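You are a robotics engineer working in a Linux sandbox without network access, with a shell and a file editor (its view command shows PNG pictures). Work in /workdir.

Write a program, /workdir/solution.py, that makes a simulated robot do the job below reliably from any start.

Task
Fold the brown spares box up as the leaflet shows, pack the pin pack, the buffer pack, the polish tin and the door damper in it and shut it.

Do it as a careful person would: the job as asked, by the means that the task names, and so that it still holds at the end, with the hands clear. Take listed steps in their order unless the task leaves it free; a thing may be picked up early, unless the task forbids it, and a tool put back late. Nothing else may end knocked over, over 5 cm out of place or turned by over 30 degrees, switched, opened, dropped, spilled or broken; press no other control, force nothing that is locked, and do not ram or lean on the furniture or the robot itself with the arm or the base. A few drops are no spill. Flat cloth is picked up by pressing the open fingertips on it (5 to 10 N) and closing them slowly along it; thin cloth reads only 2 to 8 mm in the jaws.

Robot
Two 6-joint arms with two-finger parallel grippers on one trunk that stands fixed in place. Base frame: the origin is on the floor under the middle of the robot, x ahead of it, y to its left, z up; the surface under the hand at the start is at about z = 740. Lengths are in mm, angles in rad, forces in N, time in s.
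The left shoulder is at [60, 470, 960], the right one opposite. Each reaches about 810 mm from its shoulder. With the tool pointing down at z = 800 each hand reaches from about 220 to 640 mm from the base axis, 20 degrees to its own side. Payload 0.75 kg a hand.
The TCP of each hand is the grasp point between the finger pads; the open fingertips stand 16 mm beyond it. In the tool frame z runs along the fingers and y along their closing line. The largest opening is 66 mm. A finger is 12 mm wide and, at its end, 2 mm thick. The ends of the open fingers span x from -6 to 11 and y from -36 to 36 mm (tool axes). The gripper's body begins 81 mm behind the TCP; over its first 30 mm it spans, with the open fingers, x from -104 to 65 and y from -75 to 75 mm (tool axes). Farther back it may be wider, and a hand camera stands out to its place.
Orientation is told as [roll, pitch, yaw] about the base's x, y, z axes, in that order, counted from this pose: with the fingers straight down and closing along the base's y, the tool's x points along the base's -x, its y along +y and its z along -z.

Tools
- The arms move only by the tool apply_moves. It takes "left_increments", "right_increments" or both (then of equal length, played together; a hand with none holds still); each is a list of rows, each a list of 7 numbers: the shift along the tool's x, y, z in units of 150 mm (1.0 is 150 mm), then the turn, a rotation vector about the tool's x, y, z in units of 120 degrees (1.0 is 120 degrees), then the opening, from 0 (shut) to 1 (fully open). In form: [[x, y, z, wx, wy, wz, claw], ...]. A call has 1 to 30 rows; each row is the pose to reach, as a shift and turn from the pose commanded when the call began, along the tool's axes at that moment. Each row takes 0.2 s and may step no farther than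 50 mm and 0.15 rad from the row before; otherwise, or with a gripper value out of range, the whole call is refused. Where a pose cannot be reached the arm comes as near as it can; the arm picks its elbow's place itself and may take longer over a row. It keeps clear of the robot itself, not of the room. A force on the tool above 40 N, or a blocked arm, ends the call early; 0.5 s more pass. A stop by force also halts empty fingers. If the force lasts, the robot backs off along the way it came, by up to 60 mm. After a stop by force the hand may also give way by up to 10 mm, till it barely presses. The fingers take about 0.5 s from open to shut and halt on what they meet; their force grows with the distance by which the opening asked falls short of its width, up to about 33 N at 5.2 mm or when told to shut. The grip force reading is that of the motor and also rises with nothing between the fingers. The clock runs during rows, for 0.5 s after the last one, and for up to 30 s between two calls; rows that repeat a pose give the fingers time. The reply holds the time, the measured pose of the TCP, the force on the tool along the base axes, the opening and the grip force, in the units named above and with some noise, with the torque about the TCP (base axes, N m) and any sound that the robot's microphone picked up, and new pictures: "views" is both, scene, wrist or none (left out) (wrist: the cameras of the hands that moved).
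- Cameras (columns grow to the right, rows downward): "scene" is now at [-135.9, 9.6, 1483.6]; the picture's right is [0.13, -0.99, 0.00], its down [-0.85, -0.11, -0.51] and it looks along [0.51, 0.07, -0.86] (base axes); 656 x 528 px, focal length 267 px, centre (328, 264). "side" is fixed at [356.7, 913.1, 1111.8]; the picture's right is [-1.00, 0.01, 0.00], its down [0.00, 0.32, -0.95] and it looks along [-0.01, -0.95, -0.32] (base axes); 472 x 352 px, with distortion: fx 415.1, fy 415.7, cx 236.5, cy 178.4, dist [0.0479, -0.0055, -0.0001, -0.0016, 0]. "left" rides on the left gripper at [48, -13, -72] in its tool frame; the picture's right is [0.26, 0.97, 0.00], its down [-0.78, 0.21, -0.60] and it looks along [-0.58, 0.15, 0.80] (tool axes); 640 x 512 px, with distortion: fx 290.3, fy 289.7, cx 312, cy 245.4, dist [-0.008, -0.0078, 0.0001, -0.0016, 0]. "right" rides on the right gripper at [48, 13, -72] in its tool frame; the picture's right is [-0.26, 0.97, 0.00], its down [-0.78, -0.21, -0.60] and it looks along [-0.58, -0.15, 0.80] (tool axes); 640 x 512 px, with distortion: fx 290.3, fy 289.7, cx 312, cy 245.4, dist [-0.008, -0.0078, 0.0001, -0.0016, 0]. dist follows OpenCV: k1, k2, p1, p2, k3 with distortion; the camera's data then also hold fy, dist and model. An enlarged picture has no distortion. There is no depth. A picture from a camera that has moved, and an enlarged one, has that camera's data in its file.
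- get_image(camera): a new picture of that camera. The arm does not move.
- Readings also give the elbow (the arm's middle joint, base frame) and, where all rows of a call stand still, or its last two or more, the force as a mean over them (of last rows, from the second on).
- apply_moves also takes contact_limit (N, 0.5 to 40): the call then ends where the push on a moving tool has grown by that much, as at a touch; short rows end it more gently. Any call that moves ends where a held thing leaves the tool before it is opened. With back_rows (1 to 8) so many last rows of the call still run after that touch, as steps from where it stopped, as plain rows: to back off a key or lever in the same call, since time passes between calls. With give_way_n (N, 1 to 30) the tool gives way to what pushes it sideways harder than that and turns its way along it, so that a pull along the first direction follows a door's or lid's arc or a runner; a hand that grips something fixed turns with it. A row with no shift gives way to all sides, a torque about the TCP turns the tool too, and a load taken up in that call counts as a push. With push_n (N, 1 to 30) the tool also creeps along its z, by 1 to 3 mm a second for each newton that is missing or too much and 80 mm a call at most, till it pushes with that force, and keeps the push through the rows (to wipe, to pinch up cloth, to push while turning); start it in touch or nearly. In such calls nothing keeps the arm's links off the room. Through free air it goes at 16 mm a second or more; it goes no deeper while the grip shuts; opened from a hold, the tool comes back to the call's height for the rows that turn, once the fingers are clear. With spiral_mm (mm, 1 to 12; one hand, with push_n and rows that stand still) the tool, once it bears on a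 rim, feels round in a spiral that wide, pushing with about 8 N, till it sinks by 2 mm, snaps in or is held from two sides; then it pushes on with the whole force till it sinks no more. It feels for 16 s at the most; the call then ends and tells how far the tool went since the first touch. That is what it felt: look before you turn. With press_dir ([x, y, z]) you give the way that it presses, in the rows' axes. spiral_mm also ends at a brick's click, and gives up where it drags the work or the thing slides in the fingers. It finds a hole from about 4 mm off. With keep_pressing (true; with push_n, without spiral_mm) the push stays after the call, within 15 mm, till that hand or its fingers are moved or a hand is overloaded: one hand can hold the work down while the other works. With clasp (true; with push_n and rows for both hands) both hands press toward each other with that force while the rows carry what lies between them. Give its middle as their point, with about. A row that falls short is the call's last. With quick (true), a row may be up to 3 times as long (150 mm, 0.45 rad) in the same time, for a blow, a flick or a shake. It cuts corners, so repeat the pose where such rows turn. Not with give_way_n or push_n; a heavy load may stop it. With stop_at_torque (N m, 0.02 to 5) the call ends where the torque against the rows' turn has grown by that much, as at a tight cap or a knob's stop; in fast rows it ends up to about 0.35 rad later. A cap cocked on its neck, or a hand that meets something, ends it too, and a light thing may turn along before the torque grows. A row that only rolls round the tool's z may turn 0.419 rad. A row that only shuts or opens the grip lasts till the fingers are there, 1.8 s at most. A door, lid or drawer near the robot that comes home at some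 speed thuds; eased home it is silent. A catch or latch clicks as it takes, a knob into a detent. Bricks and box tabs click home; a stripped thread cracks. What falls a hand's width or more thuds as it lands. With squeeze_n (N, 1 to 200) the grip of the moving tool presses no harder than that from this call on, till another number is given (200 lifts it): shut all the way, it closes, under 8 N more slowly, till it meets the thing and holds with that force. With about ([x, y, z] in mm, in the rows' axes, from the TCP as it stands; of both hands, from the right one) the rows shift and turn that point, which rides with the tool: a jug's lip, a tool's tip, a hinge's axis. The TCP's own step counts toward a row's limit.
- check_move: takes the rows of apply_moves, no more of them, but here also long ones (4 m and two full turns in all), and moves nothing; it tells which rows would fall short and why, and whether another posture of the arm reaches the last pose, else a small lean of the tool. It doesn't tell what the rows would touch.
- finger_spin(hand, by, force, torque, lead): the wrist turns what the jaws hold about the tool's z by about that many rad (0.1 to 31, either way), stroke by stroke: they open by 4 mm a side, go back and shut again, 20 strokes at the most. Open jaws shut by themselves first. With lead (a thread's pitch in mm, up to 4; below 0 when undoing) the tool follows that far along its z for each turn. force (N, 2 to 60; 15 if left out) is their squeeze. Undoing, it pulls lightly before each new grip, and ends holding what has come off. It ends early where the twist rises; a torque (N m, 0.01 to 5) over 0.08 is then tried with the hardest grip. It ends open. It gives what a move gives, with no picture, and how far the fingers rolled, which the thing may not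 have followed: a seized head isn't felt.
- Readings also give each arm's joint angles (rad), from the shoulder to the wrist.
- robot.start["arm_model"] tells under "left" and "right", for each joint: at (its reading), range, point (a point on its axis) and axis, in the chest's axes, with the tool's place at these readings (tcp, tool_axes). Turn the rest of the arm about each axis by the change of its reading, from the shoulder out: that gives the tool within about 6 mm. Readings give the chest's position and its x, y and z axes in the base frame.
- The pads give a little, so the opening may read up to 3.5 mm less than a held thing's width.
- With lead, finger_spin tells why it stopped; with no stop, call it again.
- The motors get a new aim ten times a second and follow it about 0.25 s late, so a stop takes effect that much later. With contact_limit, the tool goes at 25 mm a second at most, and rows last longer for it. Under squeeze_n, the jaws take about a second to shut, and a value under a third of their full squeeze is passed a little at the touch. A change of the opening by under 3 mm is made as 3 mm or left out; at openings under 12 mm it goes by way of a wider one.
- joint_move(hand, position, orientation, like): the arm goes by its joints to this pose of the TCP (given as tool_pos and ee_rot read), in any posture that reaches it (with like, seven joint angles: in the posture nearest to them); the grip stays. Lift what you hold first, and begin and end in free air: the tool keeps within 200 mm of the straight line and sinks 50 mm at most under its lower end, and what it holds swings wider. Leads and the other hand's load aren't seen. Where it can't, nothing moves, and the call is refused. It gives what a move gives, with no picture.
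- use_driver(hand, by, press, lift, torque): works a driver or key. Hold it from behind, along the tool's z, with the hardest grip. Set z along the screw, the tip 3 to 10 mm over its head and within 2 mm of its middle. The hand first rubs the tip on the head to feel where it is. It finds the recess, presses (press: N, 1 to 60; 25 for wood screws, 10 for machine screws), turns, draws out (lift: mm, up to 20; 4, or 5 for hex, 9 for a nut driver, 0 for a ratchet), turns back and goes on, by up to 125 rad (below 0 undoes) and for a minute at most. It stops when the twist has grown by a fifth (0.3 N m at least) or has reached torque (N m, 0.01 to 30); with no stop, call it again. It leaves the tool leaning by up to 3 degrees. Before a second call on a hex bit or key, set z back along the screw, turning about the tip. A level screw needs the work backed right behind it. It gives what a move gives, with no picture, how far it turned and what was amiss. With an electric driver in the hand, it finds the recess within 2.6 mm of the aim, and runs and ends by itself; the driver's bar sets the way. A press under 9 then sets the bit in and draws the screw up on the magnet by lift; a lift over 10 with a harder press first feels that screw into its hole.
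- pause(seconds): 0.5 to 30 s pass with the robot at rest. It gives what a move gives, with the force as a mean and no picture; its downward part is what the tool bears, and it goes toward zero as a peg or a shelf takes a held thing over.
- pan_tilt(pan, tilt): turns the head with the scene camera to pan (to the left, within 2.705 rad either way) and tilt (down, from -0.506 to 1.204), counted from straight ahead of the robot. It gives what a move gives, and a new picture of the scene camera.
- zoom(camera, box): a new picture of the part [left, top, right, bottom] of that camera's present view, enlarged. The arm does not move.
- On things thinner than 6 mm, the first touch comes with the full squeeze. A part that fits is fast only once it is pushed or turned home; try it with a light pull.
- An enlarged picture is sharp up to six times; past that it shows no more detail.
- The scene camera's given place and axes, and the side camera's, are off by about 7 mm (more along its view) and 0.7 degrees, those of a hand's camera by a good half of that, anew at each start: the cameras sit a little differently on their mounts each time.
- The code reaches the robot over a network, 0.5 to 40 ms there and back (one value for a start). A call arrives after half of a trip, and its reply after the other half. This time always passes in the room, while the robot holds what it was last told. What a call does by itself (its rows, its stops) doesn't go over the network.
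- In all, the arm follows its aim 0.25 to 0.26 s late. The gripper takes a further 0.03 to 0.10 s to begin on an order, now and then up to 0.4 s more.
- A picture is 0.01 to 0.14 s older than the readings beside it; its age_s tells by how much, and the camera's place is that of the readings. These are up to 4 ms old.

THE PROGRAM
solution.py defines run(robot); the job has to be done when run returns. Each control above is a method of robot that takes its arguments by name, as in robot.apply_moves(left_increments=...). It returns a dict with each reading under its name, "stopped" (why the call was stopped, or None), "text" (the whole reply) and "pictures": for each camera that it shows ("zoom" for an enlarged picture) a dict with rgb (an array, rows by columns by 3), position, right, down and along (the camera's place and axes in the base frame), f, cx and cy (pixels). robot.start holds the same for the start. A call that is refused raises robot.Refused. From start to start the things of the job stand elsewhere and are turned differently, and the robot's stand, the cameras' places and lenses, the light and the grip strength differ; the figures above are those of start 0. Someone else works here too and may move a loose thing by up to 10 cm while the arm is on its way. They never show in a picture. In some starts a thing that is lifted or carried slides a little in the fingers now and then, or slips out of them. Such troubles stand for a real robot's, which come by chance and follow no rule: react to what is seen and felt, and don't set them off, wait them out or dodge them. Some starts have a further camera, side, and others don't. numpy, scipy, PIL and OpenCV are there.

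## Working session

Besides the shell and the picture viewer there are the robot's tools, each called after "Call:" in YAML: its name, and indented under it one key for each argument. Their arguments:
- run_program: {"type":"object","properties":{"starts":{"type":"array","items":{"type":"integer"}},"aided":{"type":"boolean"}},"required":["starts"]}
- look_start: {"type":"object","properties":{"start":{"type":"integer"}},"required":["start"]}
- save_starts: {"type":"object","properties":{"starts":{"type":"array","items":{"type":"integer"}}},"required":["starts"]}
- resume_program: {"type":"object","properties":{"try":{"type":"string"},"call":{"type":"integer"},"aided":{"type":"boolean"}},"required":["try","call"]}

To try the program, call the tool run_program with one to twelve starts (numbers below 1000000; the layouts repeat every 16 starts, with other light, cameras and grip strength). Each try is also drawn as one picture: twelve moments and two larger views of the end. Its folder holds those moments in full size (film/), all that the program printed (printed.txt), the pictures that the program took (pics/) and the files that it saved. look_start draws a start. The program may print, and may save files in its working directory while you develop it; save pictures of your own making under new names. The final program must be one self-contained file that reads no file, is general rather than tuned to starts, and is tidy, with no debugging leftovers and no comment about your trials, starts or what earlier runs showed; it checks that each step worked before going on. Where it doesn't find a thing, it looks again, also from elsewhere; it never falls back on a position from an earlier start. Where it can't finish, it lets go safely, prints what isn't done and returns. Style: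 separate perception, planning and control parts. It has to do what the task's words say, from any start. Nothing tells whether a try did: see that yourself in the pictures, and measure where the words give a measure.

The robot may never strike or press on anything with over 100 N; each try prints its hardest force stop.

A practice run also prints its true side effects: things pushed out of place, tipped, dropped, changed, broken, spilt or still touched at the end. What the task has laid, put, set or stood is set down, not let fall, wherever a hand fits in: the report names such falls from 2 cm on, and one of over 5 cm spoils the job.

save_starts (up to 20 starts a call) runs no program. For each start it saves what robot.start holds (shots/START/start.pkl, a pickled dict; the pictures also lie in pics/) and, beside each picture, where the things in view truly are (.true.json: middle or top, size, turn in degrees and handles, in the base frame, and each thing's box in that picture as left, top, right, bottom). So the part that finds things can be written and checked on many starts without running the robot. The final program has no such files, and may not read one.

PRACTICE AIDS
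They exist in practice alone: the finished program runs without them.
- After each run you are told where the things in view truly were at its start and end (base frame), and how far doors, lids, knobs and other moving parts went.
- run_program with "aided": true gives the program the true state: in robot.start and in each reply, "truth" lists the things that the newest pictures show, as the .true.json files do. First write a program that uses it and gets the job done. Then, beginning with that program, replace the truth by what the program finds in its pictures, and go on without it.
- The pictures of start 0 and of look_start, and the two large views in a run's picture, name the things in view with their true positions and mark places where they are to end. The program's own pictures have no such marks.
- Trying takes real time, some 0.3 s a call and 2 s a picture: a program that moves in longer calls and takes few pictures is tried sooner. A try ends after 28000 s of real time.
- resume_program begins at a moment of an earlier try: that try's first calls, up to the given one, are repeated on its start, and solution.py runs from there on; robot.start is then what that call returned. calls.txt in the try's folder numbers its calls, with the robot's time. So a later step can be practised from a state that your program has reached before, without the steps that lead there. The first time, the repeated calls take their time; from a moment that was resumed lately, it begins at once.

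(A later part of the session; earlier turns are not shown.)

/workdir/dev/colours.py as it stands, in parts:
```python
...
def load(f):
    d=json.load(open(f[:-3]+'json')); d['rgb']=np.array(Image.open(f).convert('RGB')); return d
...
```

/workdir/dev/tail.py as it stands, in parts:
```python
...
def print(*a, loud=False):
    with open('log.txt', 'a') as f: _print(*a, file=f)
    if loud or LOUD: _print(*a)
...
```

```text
truly, at the start (base frame, mm): brown spares box middle [416.0, -169.0, 741.0], turned -162.0 degrees; pin pack middle [567.0, 215.0, 750.0], turned -64.0 degrees; brown spares box inside top [416.0, -171.0, 743.0], turned -162.0 degrees; buffer pack middle [430.0, 109.0, 749.0], turned -111.0 degrees; polish tin middle [561.0, 129.0, 749.0], turned -4.0 degrees; door damper middle [598.0, 32.0, 748.0], turned -105.0 degrees; brown spares box right side middle [299.0, -206.0, 741.0], turned to 0.0 degrees (shut 90.0, open 0.0); brown spares box front wall middle [383.0, -67.0, 741.0], turned to -0.0 degrees (shut 90.0, open 0.0); brown spares box back wall middle [448.0, -271.0, 741.0], turned to -0.0 degrees (shut 90.0, open 0.0); brown spares box right front ear middle [267.0, -104.0, 741.0], turned to -0.0 degrees (shut 90.0, open 0.0); brown spares box wall top middle [374.0, -39.0, 741.0], turned to -0.0 degrees (shut 90.0, open 0.0); brown spares box right back ear middle [332.0, -308.0, 741.0], turned to 0.0 degrees (shut 90.0, open 0.0); brown spares box left side middle [532.0, -132.0, 741.0], turned to 0.0 degrees (shut 90.0, open 0.0); brown spares box inner wall middle [366.0, -12.0, 741.0], turned to -0.0 degrees (shut 90.0, open 0.0); brown spares box left front ear middle [499.0, -30.0, 741.0], turned to -0.0 degrees (shut 90.0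, open 0.0); brown spares box left back ear middle [564.0, -234.0, 741.0], turned to 0.0 degrees (shut 90.0, open 0.0)
truly, at the end (base frame, mm): brown spares box middle [386.0, 47.0, 741.0], turned 179.0 degrees; pin pack middle [423.0, 70.0, 753.0], turned -91.0 degrees; brown spares box inside top [386.0, 46.0, 743.0], turned 179.0 degrees; buffer pack middle [349.0, 70.0, 752.0], turned -90.0 degrees; polish tin middle [423.0, 5.0, 752.0], turned -61.0 degrees; door damper middle [364.0, 12.0, 751.0], turned -1.0 degrees; brown spares box wall top middle [388.0, 126.0, 793.0], turned to 82.2 degrees (shut 90.0, open 0.0); brown spares box right front ear middle [320.0, 127.0, 767.0], turned to 89.6 degrees (shut 90.0, open 0.0); brown spares box front wall middle [388.0, 129.0, 767.0], turned to 89.5 degrees (shut 90.0, open 0.0); brown spares box inner wall middle [388.0, 122.0, 768.0], turned to 97.0 degrees (shut 90.0, open 0.0); brown spares box lid flap middle [387.0, 118.0, 767.0], turned to 85.7 degrees (shut 90.0, open 0.0); brown spares box left front ear middle [455.0, 125.0, 767.0], turned to 89.6 degrees (shut 90.0, open 0.0)
truly, parts that move: brown spares box right side turns from 90 (shut) to 0 (open) degrees: 0 at the start, 0 to 157.9 on the way, 90 at the end; brown spares box front wall turns from 90 (shut) to 0 (open) degrees: -0 at the start, -0 to 90.5 on the way, 89.5 at the end; brown spares box back wall turns from 90 (shut) to 0 (open) degrees: -0 at the start, -0.4 to 90.6 on the way, 87.7 at the end; brown spares box right front ear turns from 90 (shut) to 0 (open) degrees: -0 at the start, -68.7 to 150.1 on the way, 89.6 at the end; brown spares box wall top turns from 90 (shut) to 0 (open) degrees: -0 at the start, -0.1 to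 98.3 on the way, 82.2 at the end; brown spares box right back ear turns from 90 (shut) to 0 (open) degrees: 0 at the start, -68.7 to 160.4 on the way, 89.9 at the end; brown spares box left side turns from 90 (shut) to 0 (open) degrees: 0 at the start, 0 to 158.9 on the way, 90 at the end; brown spares box inner wall turns from 90 (shut) to 0 (open) degrees: -0 at the start, -1.5 to 109.4 on the way, 97 at the end
The box is folded, packed and shut.

start 278: the program ran to its end; ended at 1181 s after 683 calls; force stops 0; side effects: none; picture: runs/129_start278/film.png
truly, at the start (base frame, mm): brown spares box middle [442.0, -177.0, 741.0], turned -175.0 degrees; pin pack middle [330.0, 127.0, 750.0], turned -34.0 degrees; brown spares box inside top [442.0, -179.0, 743.0], turned -175.0 degrees; buffer pack middle [370.0, 229.0, 749.0], turned -3.0 degrees; polish tin middle [556.0, 228.0, 749.0], turned -139.0 degrees; door damper middle [444.0, 97.0, 748.0], turned -21.0 degrees; brown spares box right front ear middle [311.0, -80.0, 741.0], turned to -0.0 degrees (shut 90.0, open 0.0); brown spares box right side middle [320.0, -188.0, 741.0], turned to 0.0 degrees (shut 90.0, open 0.0); brown spares box front wall middle [433.0, -70.0, 741.0], turned to -0.0 degrees (shut 90.0, open 0.0); brown spares box wall top middle [431.0, -42.0, 741.0], turned to -0.0 degrees (shut 90.0, open 0.0); brown spares box inner wall middle [428.0, -13.0, 741.0], turned to -0.0 degrees (shut 90.0, open 0.0); brown spares box right back ear middle [330.0, -294.0, 741.0], turned to 0.0 degrees (shut 90.0, open 0.0); brown spares box back wall middle [451.0, -284.0, 741.0], turned to -0.0 degrees (shut 90.0, open 0.0); brown spares box left front ear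 middle [555.0, -60.0, 741.0], turned to -0.0 degrees (shut 90.0, open 0.0); brown spares box left side middle [564.0, -167.0, 741.0], turned to 0.0 degrees (shut 90.0, open 0.0); brown spares box right lid wing middle [349.0, -398.0, 741.0], turned to 0.0 degrees (shut 90.0, open 0.0)
truly, at the end (base frame, mm): brown spares box middle [383.0, 53.0, 741.0], turned -180.0 degrees; pin pack middle [420.0, 73.0, 753.0], turned -90.0 degrees; brown spares box inside top [383.0, 51.0, 743.0], turned -180.0 degrees; buffer pack middle [345.0, 78.0, 752.0], turned 90.0 degrees; polish tin middle [420.0, 11.0, 752.0], turned 162.0 degrees; door damper middle [361.0, 17.0, 751.0], turned 1.0 degrees; brown spares box wall top middle [382.0, 131.0, 793.0], turned to 83.2 degrees (shut 90.0, open 0.0); brown spares box front wall middle [382.0, 134.0, 767.0], turned to 89.5 degrees (shut 90.0, open 0.0); brown spares box right front ear middle [315.0, 131.0, 767.0], turned to 89.6 degrees (shut 90.0, open 0.0); brown spares box inner wall middle [382.0, 127.0, 768.0], turned to 95.9 degrees (shut 90.0, open 0.0); brown spares box lid flap middle [382.0, 123.0, 766.0], turned to 85.5 degrees (shut 90.0, open 0.0); brown spares box left front ear middle [449.0, 131.0, 767.0], turned to 89.6 degrees (shut 90.0, open 0.0)
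truly, parts that move: brown spares box right front ear turns from 90 (shut) to 0 (open) degrees: -0 at the start, -68.5 to 148.5 on the way, 89.6 at the end; brown spares box right side turns from 90 (shut) to 0 (open) degrees: 0 at the start, 0 to 157.8 on the way, 89.9 at the end; brown spares box front wall turns from 90 (shut) to 0 (open) degrees: -0 at the start, -0 to 90.6 on the way, 89.5 at the end; brown spares box wall top turns from 90 (shut) to 0 (open) degrees: -0 at the start, -0.1 to 97.4 on the way, 83.2 at the end; brown spares box inner wall turns from 90 (shut) to 0 (open) degrees: -0 at the start, -1.5 to 109.8 on the way, 95.9 at the end; brown spares box right back ear turns from 90 (shut) to 0 (open) degrees: 0 at the start, -68.5 to 159.3 on the way, 89.5 at the end; brown spares box back wall turns from 90 (shut) to 0 (open) degrees: -0 at the start, -0.3 to 90.6 on the way, 87.7 at the end; brown spares box left front ear turns from 90 (shut) to 0 (open) degrees: -0 at the start, -72.4 to 147.5 on the way, 89.6 at the end
The box is folded, packed and shut.

start 279: the program ran to its end; ended at 1257 s after 737 calls; force stops 0; side effects: none; picture: runs/129_start279/film.png
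truly, at the start (base frame, mm): brown spares box middle [332.0, -94.0, 741.0], turned 155.0 degrees; pin pack middle [526.0, 213.0, 750.0], turned -97.0 degrees; brown spares box inside top [331.0, -95.0, 743.0], turned 155.0 degrees; buffer pack middle [553.0, 88.0, 749.0], turned 89.0 degrees; polish tin middle [321.0, 257.0, 749.0], turned 172.0 degrees; door damper middle [534.0, 324.0, 748.0], turned -114.0 degrees; brown spares box right side middle [221.0, -42.0, 741.0], turned to 0.0 degrees (shut 90.0, open 0.0); brown spares box right front ear middle [266.0, 55.0, 741.0], turned to -0.0 degrees (shut 90.0, open 0.0); brown spares box front wall middle [377.0, 4.0, 741.0], turned to -0.0 degrees (shut 90.0, open 0.0); brown spares box right back ear middle [176.0, -139.0, 741.0], turned to 0.0 degrees (shut 90.0, open 0.0); brown spares box back wall middle [287.0, -191.0, 741.0], turned to -0.0 degrees (shut 90.0, open 0.0); brown spares box inner wall middle [401.0, 56.0, 741.0], turned to -0.0 degrees (shut 90.0, open 0.0); brown spares box wall top middle [389.0, 30.0, 741.0], turned to -0.0 degrees (shut 90.0, open 0.0); brown spares box left side middle [443.0, -145.0, 741.0], turned to 0.0 degrees (shut 90.0, open 0.0); brown spares box left front ear middle [488.0, -47.0, 741.0], turned to -0.0 degrees (shut 90.0, open 0.0); brown spares box left back ear middle [398.0, -242.0, 741.0], turned to 0.0 degrees (shut 90.0, open 0.0)
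truly, at the end (base frame, mm): brown spares box middle [382.0, 50.0, 741.0], turned -180.0 degrees; pin pack middle [418.0, 75.0, 753.0], turned -90.0 degrees; brown spares box inside top [382.0, 48.0, 743.0], turned -180.0 degrees; buffer pack middle [344.0, 74.0, 752.0], turned 90.0 degrees; polish tin middle [420.0, 4.0, 752.0], turned 126.0 degrees; door damper middle [343.0, 11.0, 751.0], turned -180.0 degrees; brown spares box wall top middle [382.0, 128.0, 793.0], turned to 83.3 degrees (shut 90.0, open 0.0); brown spares box right front ear middle [314.0, 128.0, 767.0], turned to 89.6 degrees (shut 90.0, open 0.0); brown spares box front wall middle [382.0, 132.0, 767.0], turned to 89.5 degrees (shut 90.0, open 0.0); brown spares box inner wall middle [382.0, 125.0, 768.0], turned to 95.8 degrees (shut 90.0, open 0.0); brown spares box lid flap middle [382.0, 120.0, 766.0], turned to 85.6 degrees (shut 90.0, open 0.0); brown spares box left front ear middle [449.0, 128.0, 767.0], turned to 89.6 degrees (shut 90.0, open 0.0)
truly, parts that move: brown spares box right side turns from 90 (shut) to 0 (open) degrees: 0 at the start, 0 to 158.1 on the way, 90.1 at the end; brown spares box right front ear turns from 90 (shut) to 0 (open) degrees: -0 at the start, -69.6 to 145.6 on the way, 89.6 at the end; brown spares box front wall turns from 90 (shut) to 0 (open) degrees: -0 at the start, -0 to 90.5 on the way, 89.5 at the end; brown spares box right back ear turns from 90 (shut) to 0 (open) degrees: 0 at the start, -69.5 to 157.5 on the way, 89.8 at the end; brown spares box back wall turns from 90 (shut) to 0 (open) degrees: -0 at the start, -0.5 to 90.6 on the way, 87.7 at the end; brown spares box inner wall turns from 90 (shut) to 0 (open) degrees: -0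 at the start, -1.5 to 109.4 on the way, 95.8 at the end; brown spares box wall top turns from 90 (shut) to 0 (open) degrees: -0 at the start, -0.1 to 97.5 on the way, 83.3 at the end; brown spares box left side turns from 90 (shut) to 0 (open) degrees: 0 at the start, 0 to 156.5 on the way, 90.1 at the end
The box is folded, packed and shut.

start 280: the program ran to its end; ended at 1259 s after 751 calls; force stops 0; side effects: none; picture: runs/129_start280/film.png
truly, at the start (base frame, mm): brown spares box middle [430.0, -203.0, 741.0], turned -177.0 degrees; pin pack middle [457.0, 81.0, 750.0], turned 163.0 degrees; brown spares box inside top [430.0, -205.0, 743.0], turned -177.0 degrees; buffer pack middle [469.0, 182.0, 749.0], turned -78.0 degrees; polish tin middle [637.0, -112.0, 749.0], turned 63.0 degrees; door damper middle [536.0, 138.0, 748.0], turned 78.0 degrees; brown spares box right front ear middle [302.0, -102.0, 741.0], turned to -0.0 degrees (shut 90.0, open 0.0); brown spares box inner wall middle [421.0, -39.0, 741.0], turned to -0.0 degrees (shut 90.0, open 0.0); brown spares box right side middle [308.0, -210.0, 741.0], turned to 0.0 degrees (shut 90.0, open 0.0); brown spares box front wall middle [424.0, -96.0, 741.0], turned to -0.0 degrees (shut 90.0, open 0.0); brown spares box wall top middle [423.0, -67.0, 741.0], turned to -0.0 degrees (shut 90.0, open 0.0); brown spares box right back ear middle [314.0, -316.0, 741.0], turned to 0.0 degrees (shut 90.0, open 0.0); brown spares box back wall middle [436.0, -310.0, 741.0], turned to -0.0 degrees (shut 90.0, open 0.0); brown spares box left front ear middle [546.0, -89.0, 741.0], turned to -0.0 degrees (shut 90.0, open 0.0); brown spares box left side middle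 [552.0, -196.0, 741.0], turned to 0.0 degrees (shut 90.0, open 0.0); brown spares box right lid wing middle [330.0, -421.0, 741.0], turned to 0.0 degrees (shut 90.0, open 0.0)
truly, at the end (base frame, mm): brown spares box middle [384.0, 49.0, 741.0], turned -179.0 degrees; pin pack middle [422.0, 72.0, 753.0], turned 92.0 degrees; brown spares box inside top [385.0, 48.0, 743.0], turned -179.0 degrees; buffer pack middle [348.0, 71.0, 752.0], turned -89.0 degrees; polish tin middle [423.0, 14.0, 752.0], turned 124.0 degrees; door damper middle [348.0, 10.0, 751.0], turned -180.0 degrees; brown spares box wall top middle [383.0, 128.0, 793.0], turned to 81.4 degrees (shut 90.0, open 0.0); brown spares box front wall middle [383.0, 131.0, 767.0], turned to 89.5 degrees (shut 90.0, open 0.0); brown spares box right front ear middle [316.0, 127.0, 767.0], turned to 89.6 degrees (shut 90.0, open 0.0); brown spares box inner wall middle [383.0, 124.0, 768.0], turned to 97.7 degrees (shut 90.0, open 0.0); brown spares box lid flap middle [383.0, 119.0, 765.0], turned to 85.1 degrees (shut 90.0, open 0.0); brown spares box left front ear middle [451.0, 129.0, 767.0], turned to 89.6 degrees (shut 90.0, open 0.0)
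truly, parts that move: brown spares box right front ear turns from 90 (shut) to 0 (open) degrees: -0 at the start, -68.9 to 148.3 on the way, 89.6 at the end; brown spares box inner wall turns from 90 (shut) to 0 (open) degrees: -0 at the start, -1.6 to 109.2 on the way, 97.7 at the end; brown spares box right side turns from 90 (shut) to 0 (open) degrees: 0 at the start, 0 to 158 on the way, 90 at the end; brown spares box front wall turns from 90 (shut) to 0 (open) degrees: -0 at the start, -0 to 90.7 on the way, 89.5 at the end; brown spares box wall top turns from 90 (shut) to 0 (open) degrees: -0 at the start, -0.1 to 98.3 on the way, 81.4 at the end; brown spares box right back ear turns from 90 (shut) to 0 (open) degrees: 0 at the start, -68.8 to 157.7 on the way, 89.5 at the end; brown spares box back wall turns from 90 (shut) to 0 (open) degrees: -0 at the start, -1.3 to 90.5 on the way, 87.7 at the end; brown spares box left front ear turns from 90 (shut) to 0 (open) degrees: -0 at the start, -32.1 to 145.1 on the way, 89.6 at the end
The box is folded, packed and shut.

start 281: the program ran to its end; ended at 1221 s after 732 calls; force stops 0; side effects: none; picture: runs/129_start281/film.png
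truly, at the start (base frame, mm): brown spares box middle [332.0, -210.0, 741.0], turned 175.0 degrees; pin pack middle [388.0, 84.0, 750.0], turned 62.0 degrees; brown spares box inside top [332.0, -212.0, 743.0], turned 175.0 degrees; buffer pack middle [498.0, 112.0, 749.0], turned -82.0 degrees; polish tin middle [290.0, 58.0, 749.0], turned 53.0 degrees; door damper middle [589.0, 139.0, 748.0], turned -64.0 degrees; brown spares box inner wall middle [345.0, -46.0, 741.0], turned to -0.0 degrees (shut 90.0, open 0.0); brown spares box wall top middle [343.0, -75.0, 741.0], turned to -0.0 degrees (shut 90.0, open 0.0); brown spares box front wall middle [341.0, -103.0, 741.0], turned to -0.0 degrees (shut 90.0, open 0.0); brown spares box right front ear middle [219.0, -93.0, 741.0], turned to -0.0 degrees (shut 90.0, open 0.0); brown spares box left front ear middle [462.0, -113.0, 741.0], turned to -0.0 degrees (shut 90.0, open 0.0); brown spares box right side middle [210.0, -200.0, 741.0], turned to 0.0 degrees (shut 90.0, open 0.0); brown spares box back wall middle [323.0, -317.0, 741.0], turned to -0.0 degrees (shut 90.0, open 0.0); brown spares box left side middle [454.0, -220.0, 741.0], turned to 0.0 degrees (shut 90.0, open 0.0); brown spares box right back ear middle [202.0, -307.0, 741.0], turned to 0.0 degrees (shut 90.0, open 0.0); brown spares box left back ear middle [445.0, -327.0, 741.0], turned to 0.0 degrees (shut 90.0, open 0.0)
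truly, at the end (base frame, mm): brown spares box middle [385.0, 54.0, 741.0], turned -179.0 degrees; pin pack middle [421.0, 69.0, 753.0], turned 91.0 degrees; brown spares box inside top [385.0, 52.0, 743.0], turned -179.0 degrees; buffer pack middle [346.0, 72.0, 752.0], turned -89.0 degrees; polish tin middle [422.0, 11.0, 752.0], turned 21.0 degrees; door damper middle [364.0, 17.0, 751.0], turned 2.0 degrees; brown spares box wall top middle [384.0, 133.0, 793.0], turned to 82.3 degrees (shut 90.0, open 0.0); brown spares box right front ear middle [317.0, 131.0, 767.0], turned to 89.6 degrees (shut 90.0, open 0.0); brown spares box front wall middle [384.0, 136.0, 767.0], turned to 89.5 degrees (shut 90.0, open 0.0); brown spares box inner wall middle [384.0, 129.0, 768.0], turned to 96.8 degrees (shut 90.0, open 0.0); brown spares box lid flap middle [384.0, 124.0, 766.0], turned to 85.7 degrees (shut 90.0, open 0.0); brown spares box left front ear middle [451.0, 134.0, 767.0], turned to 89.6 degrees (shut 90.0, open 0.0)
truly, parts that move: brown spares box inner wall turns from 90 (shut) to 0 (open) degrees: -0 at the start, -1.6 to 109.4 on the way, 96.8 at the end; brown spares box wall top turns from 90 (shut) to 0 (open) degrees: -0 at the start, -0.1 to 98.3 on the way, 82.3 at the end; brown spares box front wall turns from 90 (shut) to 0 (open) degrees: -0 at the start, -0 to 90.5 on the way, 89.5 at the end; brown spares box right front ear turns from 90 (shut) to 0 (open) degrees: -0 at the start, -54.3 to 148.1 on the way, 89.6 at the end; brown spares box left front ear turns from 90 (shut) to 0 (open) degrees: -0 at the start, -63.3 to 146.1 on the way, 89.6 at the end; brown spares box right side turns from 90 (shut) to 0 (open) degrees: 0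 at the start, 0 to 153.5 on the way, 90 at the end; brown spares box back wall turns from 90 (shut) to 0 (open) degrees: -0 at the start, -0.1 to 90.5 on the way, 87.7 at the end; brown spares box left side turns from 90 (shut) to 0 (open) degrees: 0 at the start, 0 to 156.3 on the way, 90 at the end
The box is folded, packed and shut.

start 282: the program ran to its end; ended at 1251 s after 748 calls; force stops 0; side effects: none; picture: runs/129_start282/film.png
truly, at the start (base frame, mm): brown spares box middle [448.0, -102.0, 741.0], turned 157.0 degrees; pin pack middle [287.0, 77.0, 750.0], turned 81.0 degrees; brown spares box inside top [447.0, -104.0, 743.0], turned 157.0 degrees; buffer pack middle [431.0, 196.0, 749.0], turned 69.0 degrees; polish tin middle [577.0, 321.0, 749.0], turned 71.0 degrees; door damper middle [509.0, 244.0, 748.0], turned -96.0 degrees; brown spares box right side middle [335.0, -55.0, 741.0], turned to 0.0 degrees (shut 90.0, open 0.0); brown spares box right back ear middle [294.0, -154.0, 741.0], turned to 0.0 degrees (shut 90.0, open 0.0); brown spares box right front ear middle [377.0, 44.0, 741.0], turned to -0.0 degrees (shut 90.0, open 0.0); brown spares box back wall middle [407.0, -201.0, 741.0], turned to -0.0 degrees (shut 90.0, open 0.0); brown spares box right lid wing middle [263.0, -255.0, 741.0], turned to 0.0 degrees (shut 90.0, open 0.0); brown spares box front wall middle [489.0, -3.0, 741.0], turned to -0.0 degrees (shut 90.0, open 0.0); brown spares box lid middle [368.0, -295.0, 741.0], turned to 0.0 degrees (shut 90.0, open 0.0); brown spares box wall top middle [500.0, 24.0, 741.0], turned to -0.0 degrees (shut 90.0, open 0.0); brown spares box inner wall middle [511.0, 50.0, 741.0],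 turned to -0.0 degrees (shut 90.0, open 0.0); brown spares box left side middle [561.0, -149.0, 741.0], turned to 0.0 degrees (shut 90.0, open 0.0)
truly, at the end (base frame, mm): brown spares box middle [386.0, 51.0, 741.0], turned -180.0 degrees; pin pack middle [421.0, 75.0, 753.0], turned 90.0 degrees; brown spares box inside top [386.0, 50.0, 743.0], turned -180.0 degrees; buffer pack middle [347.0, 78.0, 752.0], turned 90.0 degrees; polish tin middle [421.0, 11.0, 752.0], turned -4.0 degrees; door damper middle [343.0, 16.0, 751.0], turned 179.0 degrees; brown spares box wall top middle [385.0, 130.0, 793.0], turned to 83.1 degrees (shut 90.0, open 0.0); brown spares box right front ear middle [318.0, 130.0, 767.0], turned to 89.6 degrees (shut 90.0, open 0.0); brown spares box front wall middle [385.0, 133.0, 767.0], turned to 89.5 degrees (shut 90.0, open 0.0); brown spares box inner wall middle [385.0, 126.0, 768.0], turned to 96.0 degrees (shut 90.0, open 0.0); brown spares box lid flap middle [385.0, 122.0, 766.0], turned to 85.3 degrees (shut 90.0, open 0.0); brown spares box left front ear middle [452.0, 130.0, 767.0], turned to 89.6 degrees (shut 90.0, open 0.0)
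truly, parts that move: brown spares box right side turns from 90 (shut) to 0 (open) degrees: 0 at the start, 0 to 158.6 on the way, 90 at the end; brown spares box right back ear turns from 90 (shut) to 0 (open) degrees: 0 at the start, -70.9 to 154.3 on the way, 89.5 at the end; brown spares box right front ear turns from 90 (shut) to 0 (open) degrees: -0 at the start, -70.9 to 151.5 on the way, 89.6 at the end; brown spares box back wall turns from 90 (shut) to 0 (open) degrees: -0 at the start, -0.2 to 90.6 on the way, 87.7 at the end; brown spares box right lid wing turns from 90 (shut) to 0 (open) degrees: 0 at the start, 0 to 172 on the way, 101.7 at the end; brown spares box front wall turns from 90 (shut) to 0 (open) degrees: -0 at the start, -0 to 90.6 on the way, 89.5 at the end; brown spares box lid turns from 90 (shut) to 0 (open) degrees: 0 at the start, 0 to 94.4 on the way, 94.4 at the end; brown spares box wall top turns from 90 (shut) to 0 (open) degrees: -0 at the start, -0.1 to 98.2 on the way, 83.1 at the end
The box is folded, packed and shut.

start 283: the program ran to its end; ended at 1103 s after 608 calls; force stops 0; side effects: none; picture: runs/129_start283/film.png
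truly, at the start (base frame, mm): brown spares box middle [359.0, 10.0, 741.0], turned 178.0 degrees; pin pack middle [294.0, 256.0, 750.0], turned 78.0 degrees; brown spares box inside top [359.0, 9.0, 743.0], turned 178.0 degrees; buffer pack middle [474.0, 258.0, 749.0], turned 151.0 degrees; polish tin middle [575.0, 207.0, 749.0], turned -77.0 degrees; door damper middle [378.0, 284.0, 748.0], turned -62.0 degrees; brown spares box right side middle [237.0, 14.0, 741.0], turned to 0.0 degrees (shut 90.0, open 0.0); brown spares box right front ear middle [240.0, 121.0, 741.0], turned to -0.0 degrees (shut 90.0, open 0.0); brown spares box front wall middle [362.0, 118.0, 741.0], turned to -0.0 degrees (shut 90.0, open 0.0); brown spares box right back ear middle [234.0, -93.0, 741.0], turned to 0.0 degrees (shut 90.0, open 0.0); brown spares box back wall middle [356.0, -97.0, 741.0], turned to -0.0 degrees (shut 90.0, open 0.0); brown spares box wall top middle [363.0, 146.0, 741.0], turned to -0.0 degrees (shut 90.0, open 0.0); brown spares box inner wall middle [363.0, 175.0, 741.0], turned to -0.0 degrees (shut 90.0, open 0.0); brown spares box left side middle [481.0, 7.0, 741.0], turned to 0.0 degrees (shut 90.0, open 0.0); brown spares box left front ear middle [484.0, 114.0, 741.0], turned to -0.0 degrees (shut 90.0, open 0.0); brown spares box right lid wing middle [241.0, -199.0, 741.0], turned to 0.0 degrees (shut 90.0, open 0.0)
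truly, at the end (base frame, mm): brown spares box middle [382.0, 50.0, 741.0], turned -180.0 degrees; pin pack middle [418.0, 74.0, 753.0], turned 90.0 degrees; brown spares box inside top [383.0, 48.0, 743.0], turned -180.0 degrees; buffer pack middle [347.0, 71.0, 752.0], turned 91.0 degrees; polish tin middle [421.0, 6.0, 752.0], turned -123.0 degrees; door damper middle [355.0, 13.0, 751.0], turned 1.0 degrees; brown spares box wall top middle [382.0, 128.0, 793.0], turned to 82.5 degrees (shut 90.0, open 0.0); brown spares box front wall middle [382.0, 132.0, 767.0], turned to 89.5 degrees (shut 90.0, open 0.0); brown spares box right front ear middle [315.0, 128.0, 767.0], turned to 89.6 degrees (shut 90.0, open 0.0); brown spares box inner wall middle [382.0, 125.0, 768.0], turned to 96.6 degrees (shut 90.0, open 0.0); brown spares box lid flap middle [382.0, 120.0, 766.0], turned to 85.5 degrees (shut 90.0, open 0.0); brown spares box left front ear middle [449.0, 129.0, 767.0], turned to 89.6 degrees (shut 90.0, open 0.0)
truly, parts that move: brown spares box right side turns from 90 (shut) to 0 (open) degrees: 0 at the start, 0 to 154.3 on the way, 90 at the end; brown spares box right front ear turns from 90 (shut) to 0 (open) degrees: -0 at the start, -57.1 to 148.5 on the way, 89.6 at the end; brown spares box front wall turns from 90 (shut) to 0 (open) degrees: -0 at the start, -0 to 90.5 on the way, 89.5 at the end; brown spares box right back ear turns from 90 (shut) to 0 (open) degrees: 0 at the start, -57.1 to 158.7 on the way, 89.5 at the end; brown spares box back wall turns from 90 (shut) to 0 (open) degrees: -0 at the start, -0.3 to 90.5 on the way, 87.7 at the end; brown spares box wall top turns from 90 (shut) to 0 (open) degrees: -0 at the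 start, -0.1 to 98.3 on the way, 82.5 at the end; brown spares box inner wall turns from 90 (shut) to 0 (open) degrees: -0 at the start, -1.6 to 109.5 on the way, 96.6 at the end; brown spares box left side turns from 90 (shut) to 0 (open) degrees: 0 at the start, 0 to 157.6 on the way, 90 at the end
The box is folded, packed and shut.

start 284: the program ran to its end; ended at 1350 s after 804 calls; force stops 0; side effects: none; picture: runs/129_start284/film.png
truly, at the start (base frame, mm): brown spares box middle [315.0, -128.0, 741.0], turned -149.0 degrees; pin pack middle [407.0, 131.0, 750.0], turned -168.0 degrees; brown spares box inside top [316.0, -130.0, 743.0], turned -149.0 degrees; buffer pack middle [566.0, 53.0, 749.0], turned -7.0 degrees; polish tin middle [222.0, 198.0, 749.0], turned -74.0 degrees; door damper middle [309.0, 122.0, 748.0], turned -154.0 degrees; brown spares box left front ear middle [364.0, 27.0, 741.0], turned to -0.0 degrees (shut 90.0, open 0.0); brown spares box back wall middle [370.0, -220.0, 741.0], turned to -0.0 degrees (shut 90.0, open 0.0); brown spares box right side middle [210.0, -191.0, 741.0], turned to 0.0 degrees (shut 90.0, open 0.0); brown spares box left side middle [419.0, -65.0, 741.0], turned to 0.0 degrees (shut 90.0, open 0.0); brown spares box front wall middle [259.0, -36.0, 741.0], turned to -0.0 degrees (shut 90.0, open 0.0); brown spares box inner wall middle [230.0, 13.0, 741.0], turned to -0.0 degrees (shut 90.0, open 0.0); brown spares box right back ear middle [266.0, -283.0, 741.0], turned to 0.0 degrees (shut 90.0, open 0.0); brown spares box left back ear middle [475.0, -156.0, 741.0], turned to 0.0 degrees (shut 90.0, open 0.0); brown spares box wall top middle [244.0, -12.0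, 741.0], turned to -0.0 degrees (shut 90.0, open 0.0); brown spares box right front ear middle [155.0, -99.0, 741.0], turned to -0.0 degrees (shut 90.0, open 0.0)
truly, at the end (base frame, mm): brown spares box middle [388.0, 49.0, 741.0], turned -179.0 degrees; pin pack middle [425.0, 67.0, 753.0], turned 92.0 degrees; brown spares box inside top [388.0, 47.0, 743.0], turned -179.0 degrees; buffer pack middle [349.0, 67.0, 752.0], turned -88.0 degrees; polish tin middle [426.0, 5.0, 752.0], turned -165.0 degrees; door damper middle [350.0, 11.0, 751.0], turned -178.0 degrees; brown spares box wall top middle [386.0, 127.0, 793.0], turned to 80.7 degrees (shut 90.0, open 0.0); brown spares box front wall middle [386.0, 131.0, 767.0], turned to 89.5 degrees (shut 90.0, open 0.0); brown spares box right front ear middle [319.0, 126.0, 767.0], turned to 89.6 degrees (shut 90.0, open 0.0); brown spares box inner wall middle [386.0, 124.0, 769.0], turned to 98.3 degrees (shut 90.0, open 0.0); brown spares box lid flap middle [386.0, 119.0, 767.0], turned to 85.7 degrees (shut 90.0, open 0.0); brown spares box left front ear middle [453.0, 129.0, 767.0], turned to 89.6 degrees (shut 90.0, open 0.0); leaflet middle [665.0, -223.0, 873.0], turned -77.0 degrees
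truly, parts that move: brown spares box left front ear turns from 90 (shut) to 0 (open) degrees: -0 at the start, -63.4 to 149.7 on the way, 89.6 at the end; brown spares box back wall turns from 90 (shut) to 0 (open) degrees: -0 at the start, -0.1 to 90.5 on the way, 87.7 at the end; brown spares box right side turns from 90 (shut) to 0 (open) degrees: 0 at the start, 0 to 155.1 on the way, 90.1 at the end; brown spares box left side turns from 90 (shut) to 0 (open) degrees: 0 at the start, 0 to 156.4 on the way, 90.1 at the end; brown spares box front wall turns from 90 (shut) to 0 (open) degrees: -0 at the start, -0.1 to 90.5 on the way, 89.5 at the end; brown spares box inner wall turns from 90 (shut) to 0 (open) degrees: -0 at the start, -1.5 to 110.1 on the way, 98.3 at the end; brown spares box right back ear turns from 90 (shut) to 0 (open) degrees: 0 at the start, -59.5 to 156 on the way, 89.6 at the end; brown spares box left back ear turns from 90 (shut) to 0 (open) degrees: 0 at the start, -63.3 to 158.1 on the way, 90 at the end
The box is folded, packed and shut.

start 285: the program ran to its end; ended at 1196 s after 682 calls; force stops 0; side effects: none; picture: runs/129_start285/film.png
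truly, at the start (base frame, mm): brown spares box middle [437.0, -202.0, 741.0], turned -163.0 degrees; pin pack middle [584.0, 97.0, 750.0], turned -29.0 degrees; brown spares box inside top [437.0, -204.0, 743.0], turned -163.0 degrees; buffer pack middle [325.0, 53.0, 749.0], turned -166.0 degrees; polish tin middle [408.0, 277.0, 749.0], turned 101.0 degrees; door damper middle [499.0, 204.0, 748.0], turned -148.0 degrees; brown spares box right front ear middle [289.0, -134.0, 741.0], turned to -0.0 degrees (shut 90.0, open 0.0); brown spares box wall top middle [398.0, -71.0, 741.0], turned to -0.0 degrees (shut 90.0, open 0.0); brown spares box inner wall middle [390.0, -44.0, 741.0], turned to -0.0 degrees (shut 90.0, open 0.0); brown spares box front wall middle [406.0, -99.0, 741.0], turned to -0.0 degrees (shut 90.0, open 0.0); brown spares box right side middle [320.0, -237.0, 741.0], turned to 0.0 degrees (shut 90.0, open 0.0); brown spares box right back ear middle [350.0, -339.0, 741.0], turned to 0.0 degrees (shut 90.0, open 0.0); brown spares box left front ear middle [523.0, -64.0, 741.0], turned to -0.0 degrees (shut 90.0, open 0.0); brown spares box back wall middle [467.0, -305.0, 741.0], turned to -0.0 degrees (shut 90.0, open 0.0); brown spares box left side middle [554.0, -167.0, 741.0], turned to 0.0 degrees (shut 90.0, open 0.0)
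truly, at the end (base frame, mm): brown spares box middle [384.0, 48.0, 741.0], turned -180.0 degrees; pin pack middle [423.0, 67.0, 753.0], turned -90.0 degrees; brown spares box inside top [384.0, 46.0, 743.0], turned -180.0 degrees; buffer pack middle [349.0, 73.0, 752.0], turned 90.0 degrees; polish tin middle [423.0, 3.0, 752.0], turned 40.0 degrees; door damper middle [347.0, 10.0, 751.0], turned 180.0 degrees; brown spares box wall top middle [384.0, 126.0, 793.0], turned to 82.9 degrees (shut 90.0, open 0.0); brown spares box front wall middle [384.0, 129.0, 767.0], turned to 89.5 degrees (shut 90.0, open 0.0); brown spares box right front ear middle [317.0, 126.0, 767.0], turned to 89.6 degrees (shut 90.0, open 0.0); brown spares box inner wall middle [384.0, 122.0, 768.0], turned to 96.3 degrees (shut 90.0, open 0.0); brown spares box lid flap middle [384.0, 118.0, 766.0], turned to 85.4 degrees (shut 90.0, open 0.0); brown spares box left front ear middle [451.0, 126.0, 767.0], turned to 89.6 degrees (shut 90.0, open 0.0)
truly, parts that move: brown spares box right front ear turns from 90 (shut) to 0 (open) degrees: -0 at the start, -62.3 to 146.9 on the way, 89.6 at the end; brown spares box wall top turns from 90 (shut) to 0 (open) degrees: -0 at the start, -0.1 to 97.6 on the way, 82.9 at the end; brown spares box inner wall turns from 90 (shut) to 0 (open) degrees: -0 at the start, -1.6 to 108.5 on the way, 96.3 at the end; brown spares box front wall turns from 90 (shut) to 0 (open) degrees: -0 at the start, -0 to 90.5 on the way, 89.5 at the end; brown spares box right side turns from 90 (shut) to 0 (open) degrees: 0 at the start, 0 to 155.9 on the way, 89.9 at the end; brown spares box right back ear turns from 90 (shut) to 0 (open) degrees: 0 at the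 start, -62.3 to 156.9 on the way, 89.6 at the end; brown spares box left front ear turns from 90 (shut) to 0 (open) degrees: -0 at the start, -68.7 to 145.1 on the way, 89.6 at the end; brown spares box back wall turns from 90 (shut) to 0 (open) degrees: -0 at the start, -0.6 to 90.5 on the way, 87.7 at the end
The box is folded, packed and shut.
```

```bash
cd /workdir; ls runs/129_start274 runs/129_start274/film; head -5 runs/129_start277/calls.txt; grep -n -i "stop\|slip\|left the\|thud\|refus" runs/129_start277/calls.txt | head -20
```

```text
runs/129_start274:
calls.txt
film
film.png
pics
printed.txt
solution.py

runs/129_start274/film:
00_0s.png
01_38s.png
02_95s.png
03_145s.png
04_203s.png
05_284s.png
06_450s.png
07_623s.png
08_776s.png
09_909s.png
10_1123s.png
11_1254s.png
1 3.2 s apply_moves
2 3.9 s joint_move
3 4.7 s joint_move
4 5.8 s pan_tilt
5 5.8 s zoom
```

View /workdir/runs/129_start284/film.png

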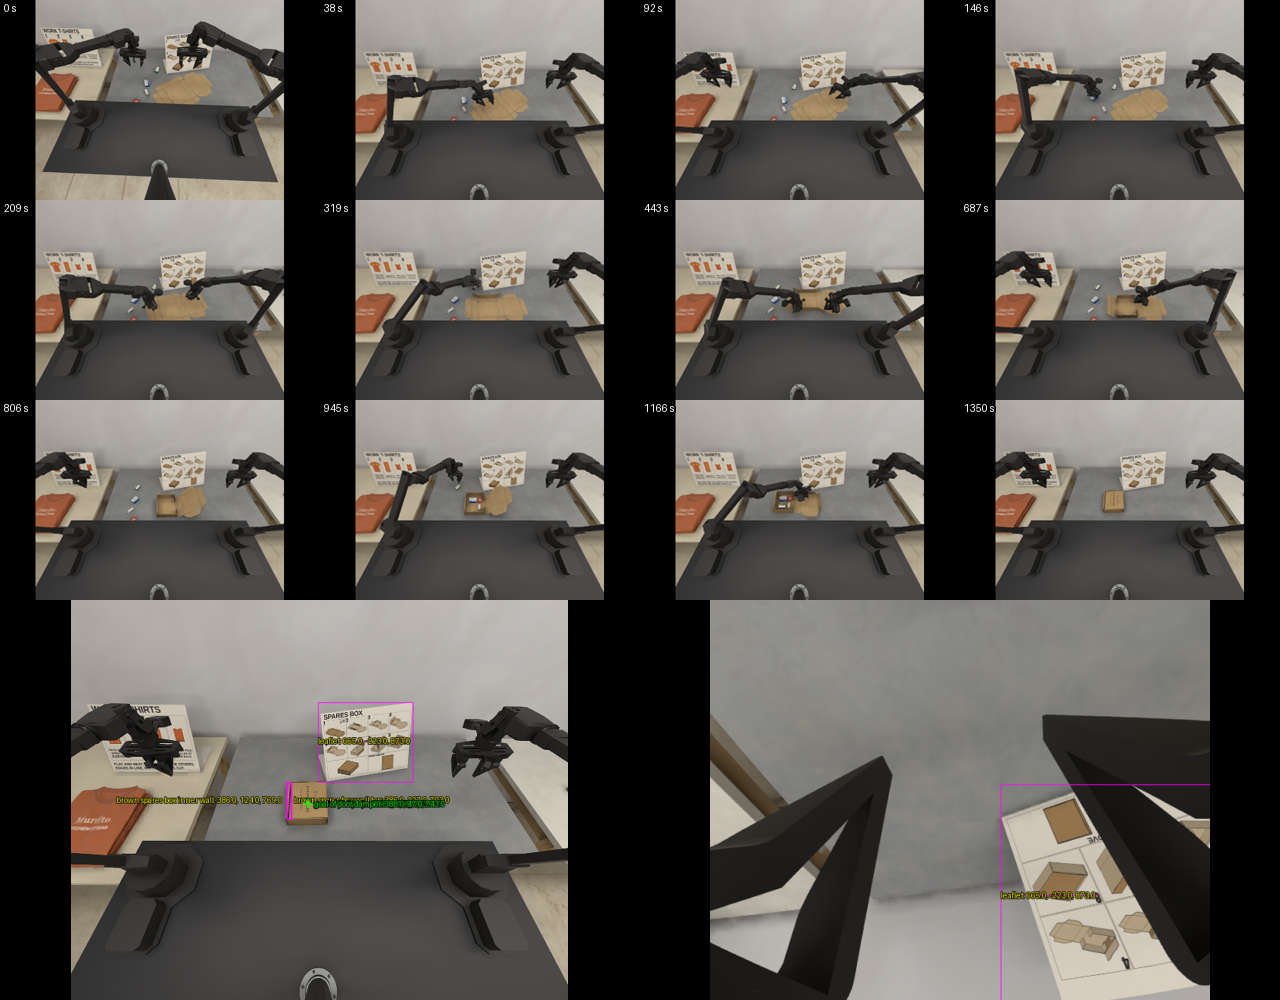

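```bash
cd /workdir && python3 - <<'EOF'
from PIL import Image, ImageDraw
import glob
im = Image.new('RGB', (4*380, 3*306))
for i, s in enumerate(range(274, 286)):
    fs = sorted(glob.glob(f'runs/129_start{s}/pics/*_zoom.png'), key=lambda f: int(f.split('/')[-1].split('_')[0]))
    p = Image.open(fs[-1]).convert('RGB').resize((380, 306))
    ImageDraw.Draw(p).text((4, 4), f'{s} {fs[-1].split("/")[-1]}', fill=(255, 255, 0))
    im.paste(p, (i % 4 * 380, i // 4 * 306))
im.save('pics/ends129.png')
EOF
for s in $(seq 274 285); do echo $s $(awk '{print $4}' runs/129_start$s/calls.txt | sort | uniq -c | tr '\n' ' '); done; awk 'NF>4' runs/129_start277/calls.txt | head; ls runs/129_start277/pics | wc -l; python3 -c "
import json,glob
f=sorted(glob.glob('/workdir/shots/12/**/*.true.json',recursive=True))
for x in f[:1]:
    t=json.load(open(x)); t=t if isinstance(t,list) else t.get('things',t)
    print([e for e in t if 'leaflet' in str(e)][:1])
"
```

```text
274 591 apply_moves 21 get_image 2 joint_move 1 pan_tilt 27 pause 86 zoom
275 573 apply_moves 23 get_image 2 joint_move 1 pan_tilt 30 pause 89 zoom
276 576 apply_moves 21 get_image 2 joint_move 1 pan_tilt 26 pause 85 zoom
277 593 apply_moves 22 get_image 6 joint_move 1 pan_tilt 30 pause 94 zoom
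278 545 apply_moves 22 get_image 2 joint_move 1 pan_tilt 30 pause 83 zoom
279 601 apply_moves 22 get_image 2 joint_move 1 pan_tilt 26 pause 85 zoom
280 597 apply_moves 23 get_image 2 joint_move 1 pan_tilt 32 pause 96 zoom
281 587 apply_moves 23 get_image 2 joint_move 1 pan_tilt 32 pause 87 zoom
282 591 apply_moves 31 get_image 2 joint_move 1 pan_tilt 27 pause 96 zoom
283 482 apply_moves 20 get_image 2 joint_move 1 pan_tilt 25 pause 78 zoom
284 634 apply_moves 25 get_image 2 joint_move 1 pan_tilt 33 pause 109 zoom
285 541 apply_moves 21 get_image 2 joint_move 1 pan_tilt 29 pause 88 zoom
242
[]
```

View /workdir/pics/ends129.png

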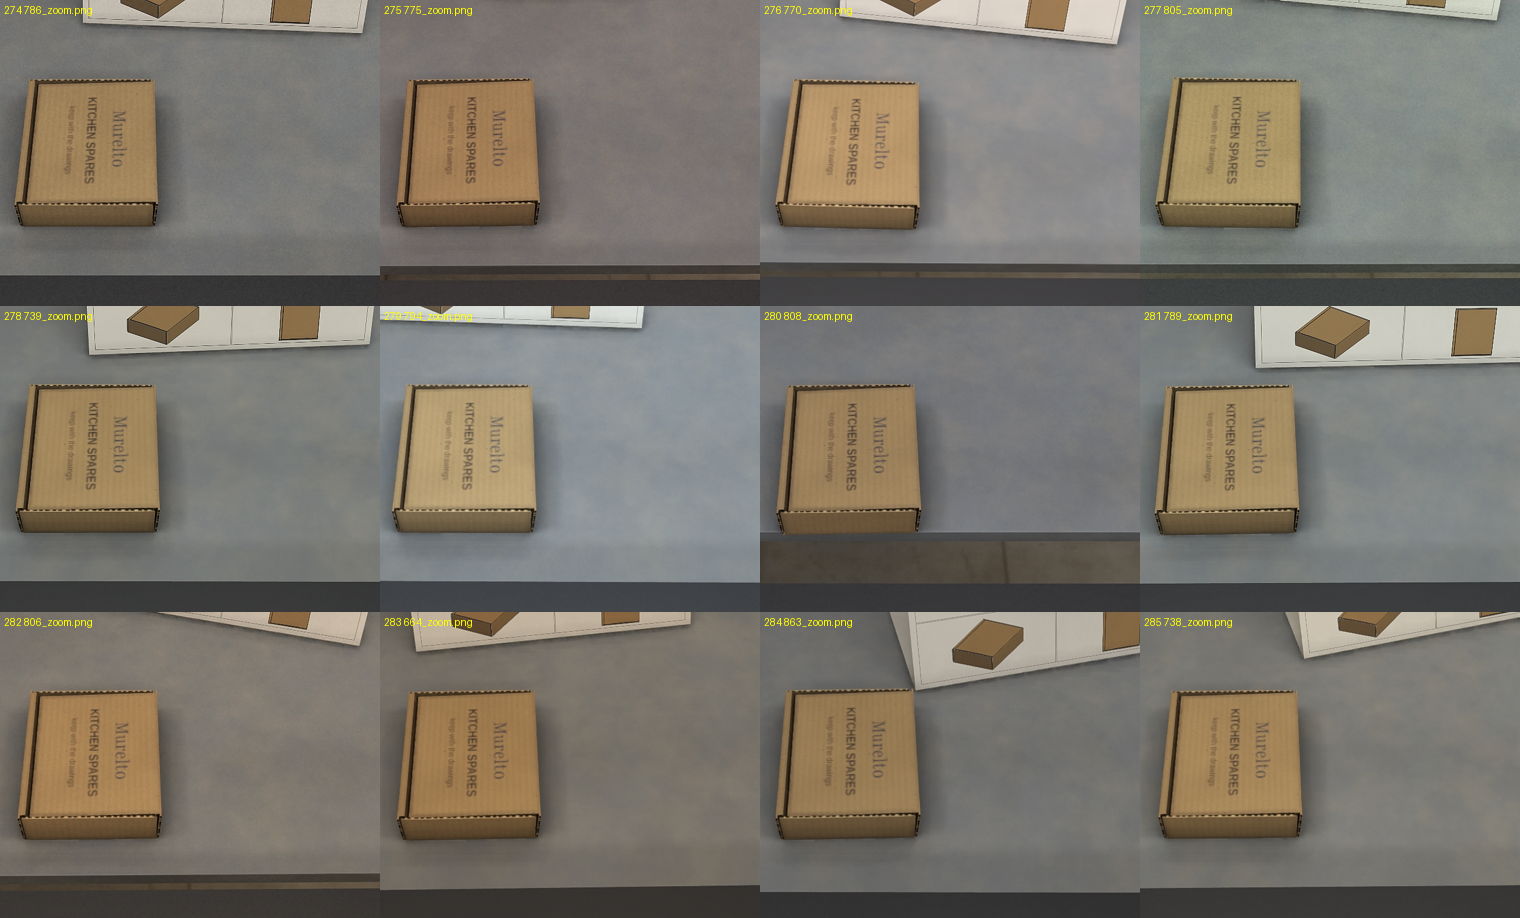

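```bash
cd /workdir && python3 - <<'EOF'
import glob, itertools
for s in range(274, 286):
    fs = sorted(glob.glob(f'runs/129_start{s}/pics/*.png'), key=lambda f: int(f.split('/')[-1].split('_')[0]))
    seq = [(int(f.split('/')[-1].split('_')[0]), f.split('_')[-1][0]) for f in fs]
    out = ''.join(k for _, k in seq)
    print(s, out.replace('z', '.'))
EOF
grep -n joint_move runs/129_start277/calls.txt runs/121_start261/calls.txt runs/121_start260/calls.txt
```

```text
274 slrss..llllllllrrrrrrrr.....l...................................................l...l...l...l...................
275 slrss..llllllllrrrrrrrr.....l..l..r...........................................r........l...l...l.....................
276 slrss..llllllllrrrrrrrr.....l................................................l...l...l...l.....................
277 slrss..llllllllrrrrrrrr.....l......................................................l...l...l...l...l.....................
278 slrss..llllllllrrrrrrrr.....l..l..............................................l...l...l...l...................
279 slrss..llllllllrrrrrrrr................l.....................................l...l...l...l.............r........
280 slrss..llllllllrrrrrrrr.....l.............l................l.......................r........l...l...l.......................
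281 slrss..llllllllrrrrrrrr.....l..l..l................................................l...l...l...l...................
282 slrss..llllllllrrrrrrrr.....l................................................l...l....lll..lll..lll...l...l...l.....................
283 slrss..llllllllrrrrrrrr................................................l...l...l...l...................
284 slrss..llllllllrrrrrrrr.....l.l..l................l........................................l......l...l...l...l............................
285 slrss..llllllllrrrrrrrr.....l...................................................l...l...l...l.....................
runs/129_start277/calls.txt:2:2 3.9 s joint_move
runs/129_start277/calls.txt:3:3 4.7 s joint_move
runs/129_start277/calls.txt:340:340 597.7 s joint_move
runs/129_start277/calls.txt:341:341 598.4 s joint_move
runs/129_start277/calls.txt:382:382 671.6 s joint_move
runs/129_start277/calls.txt:383:383 672.4 s joint_move
runs/121_start261/calls.txt:2:2 3.5 s joint_move
runs/121_start261/calls.txt:3:3 4.3 s joint_move
runs/121_start261/calls.txt:348:348 605.1 s joint_move
runs/121_start261/calls.txt:349:349 605.9 s joint_move
runs/121_start260/calls.txt:2:2 4.1 s joint_move
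runs/121_start260/calls.txt:3:3 4.9 s joint_move
runs/121_start260/calls.txt:338:338 586.3 s joint_move
runs/121_start260/calls.txt:339:339 587.1 s joint_move
```

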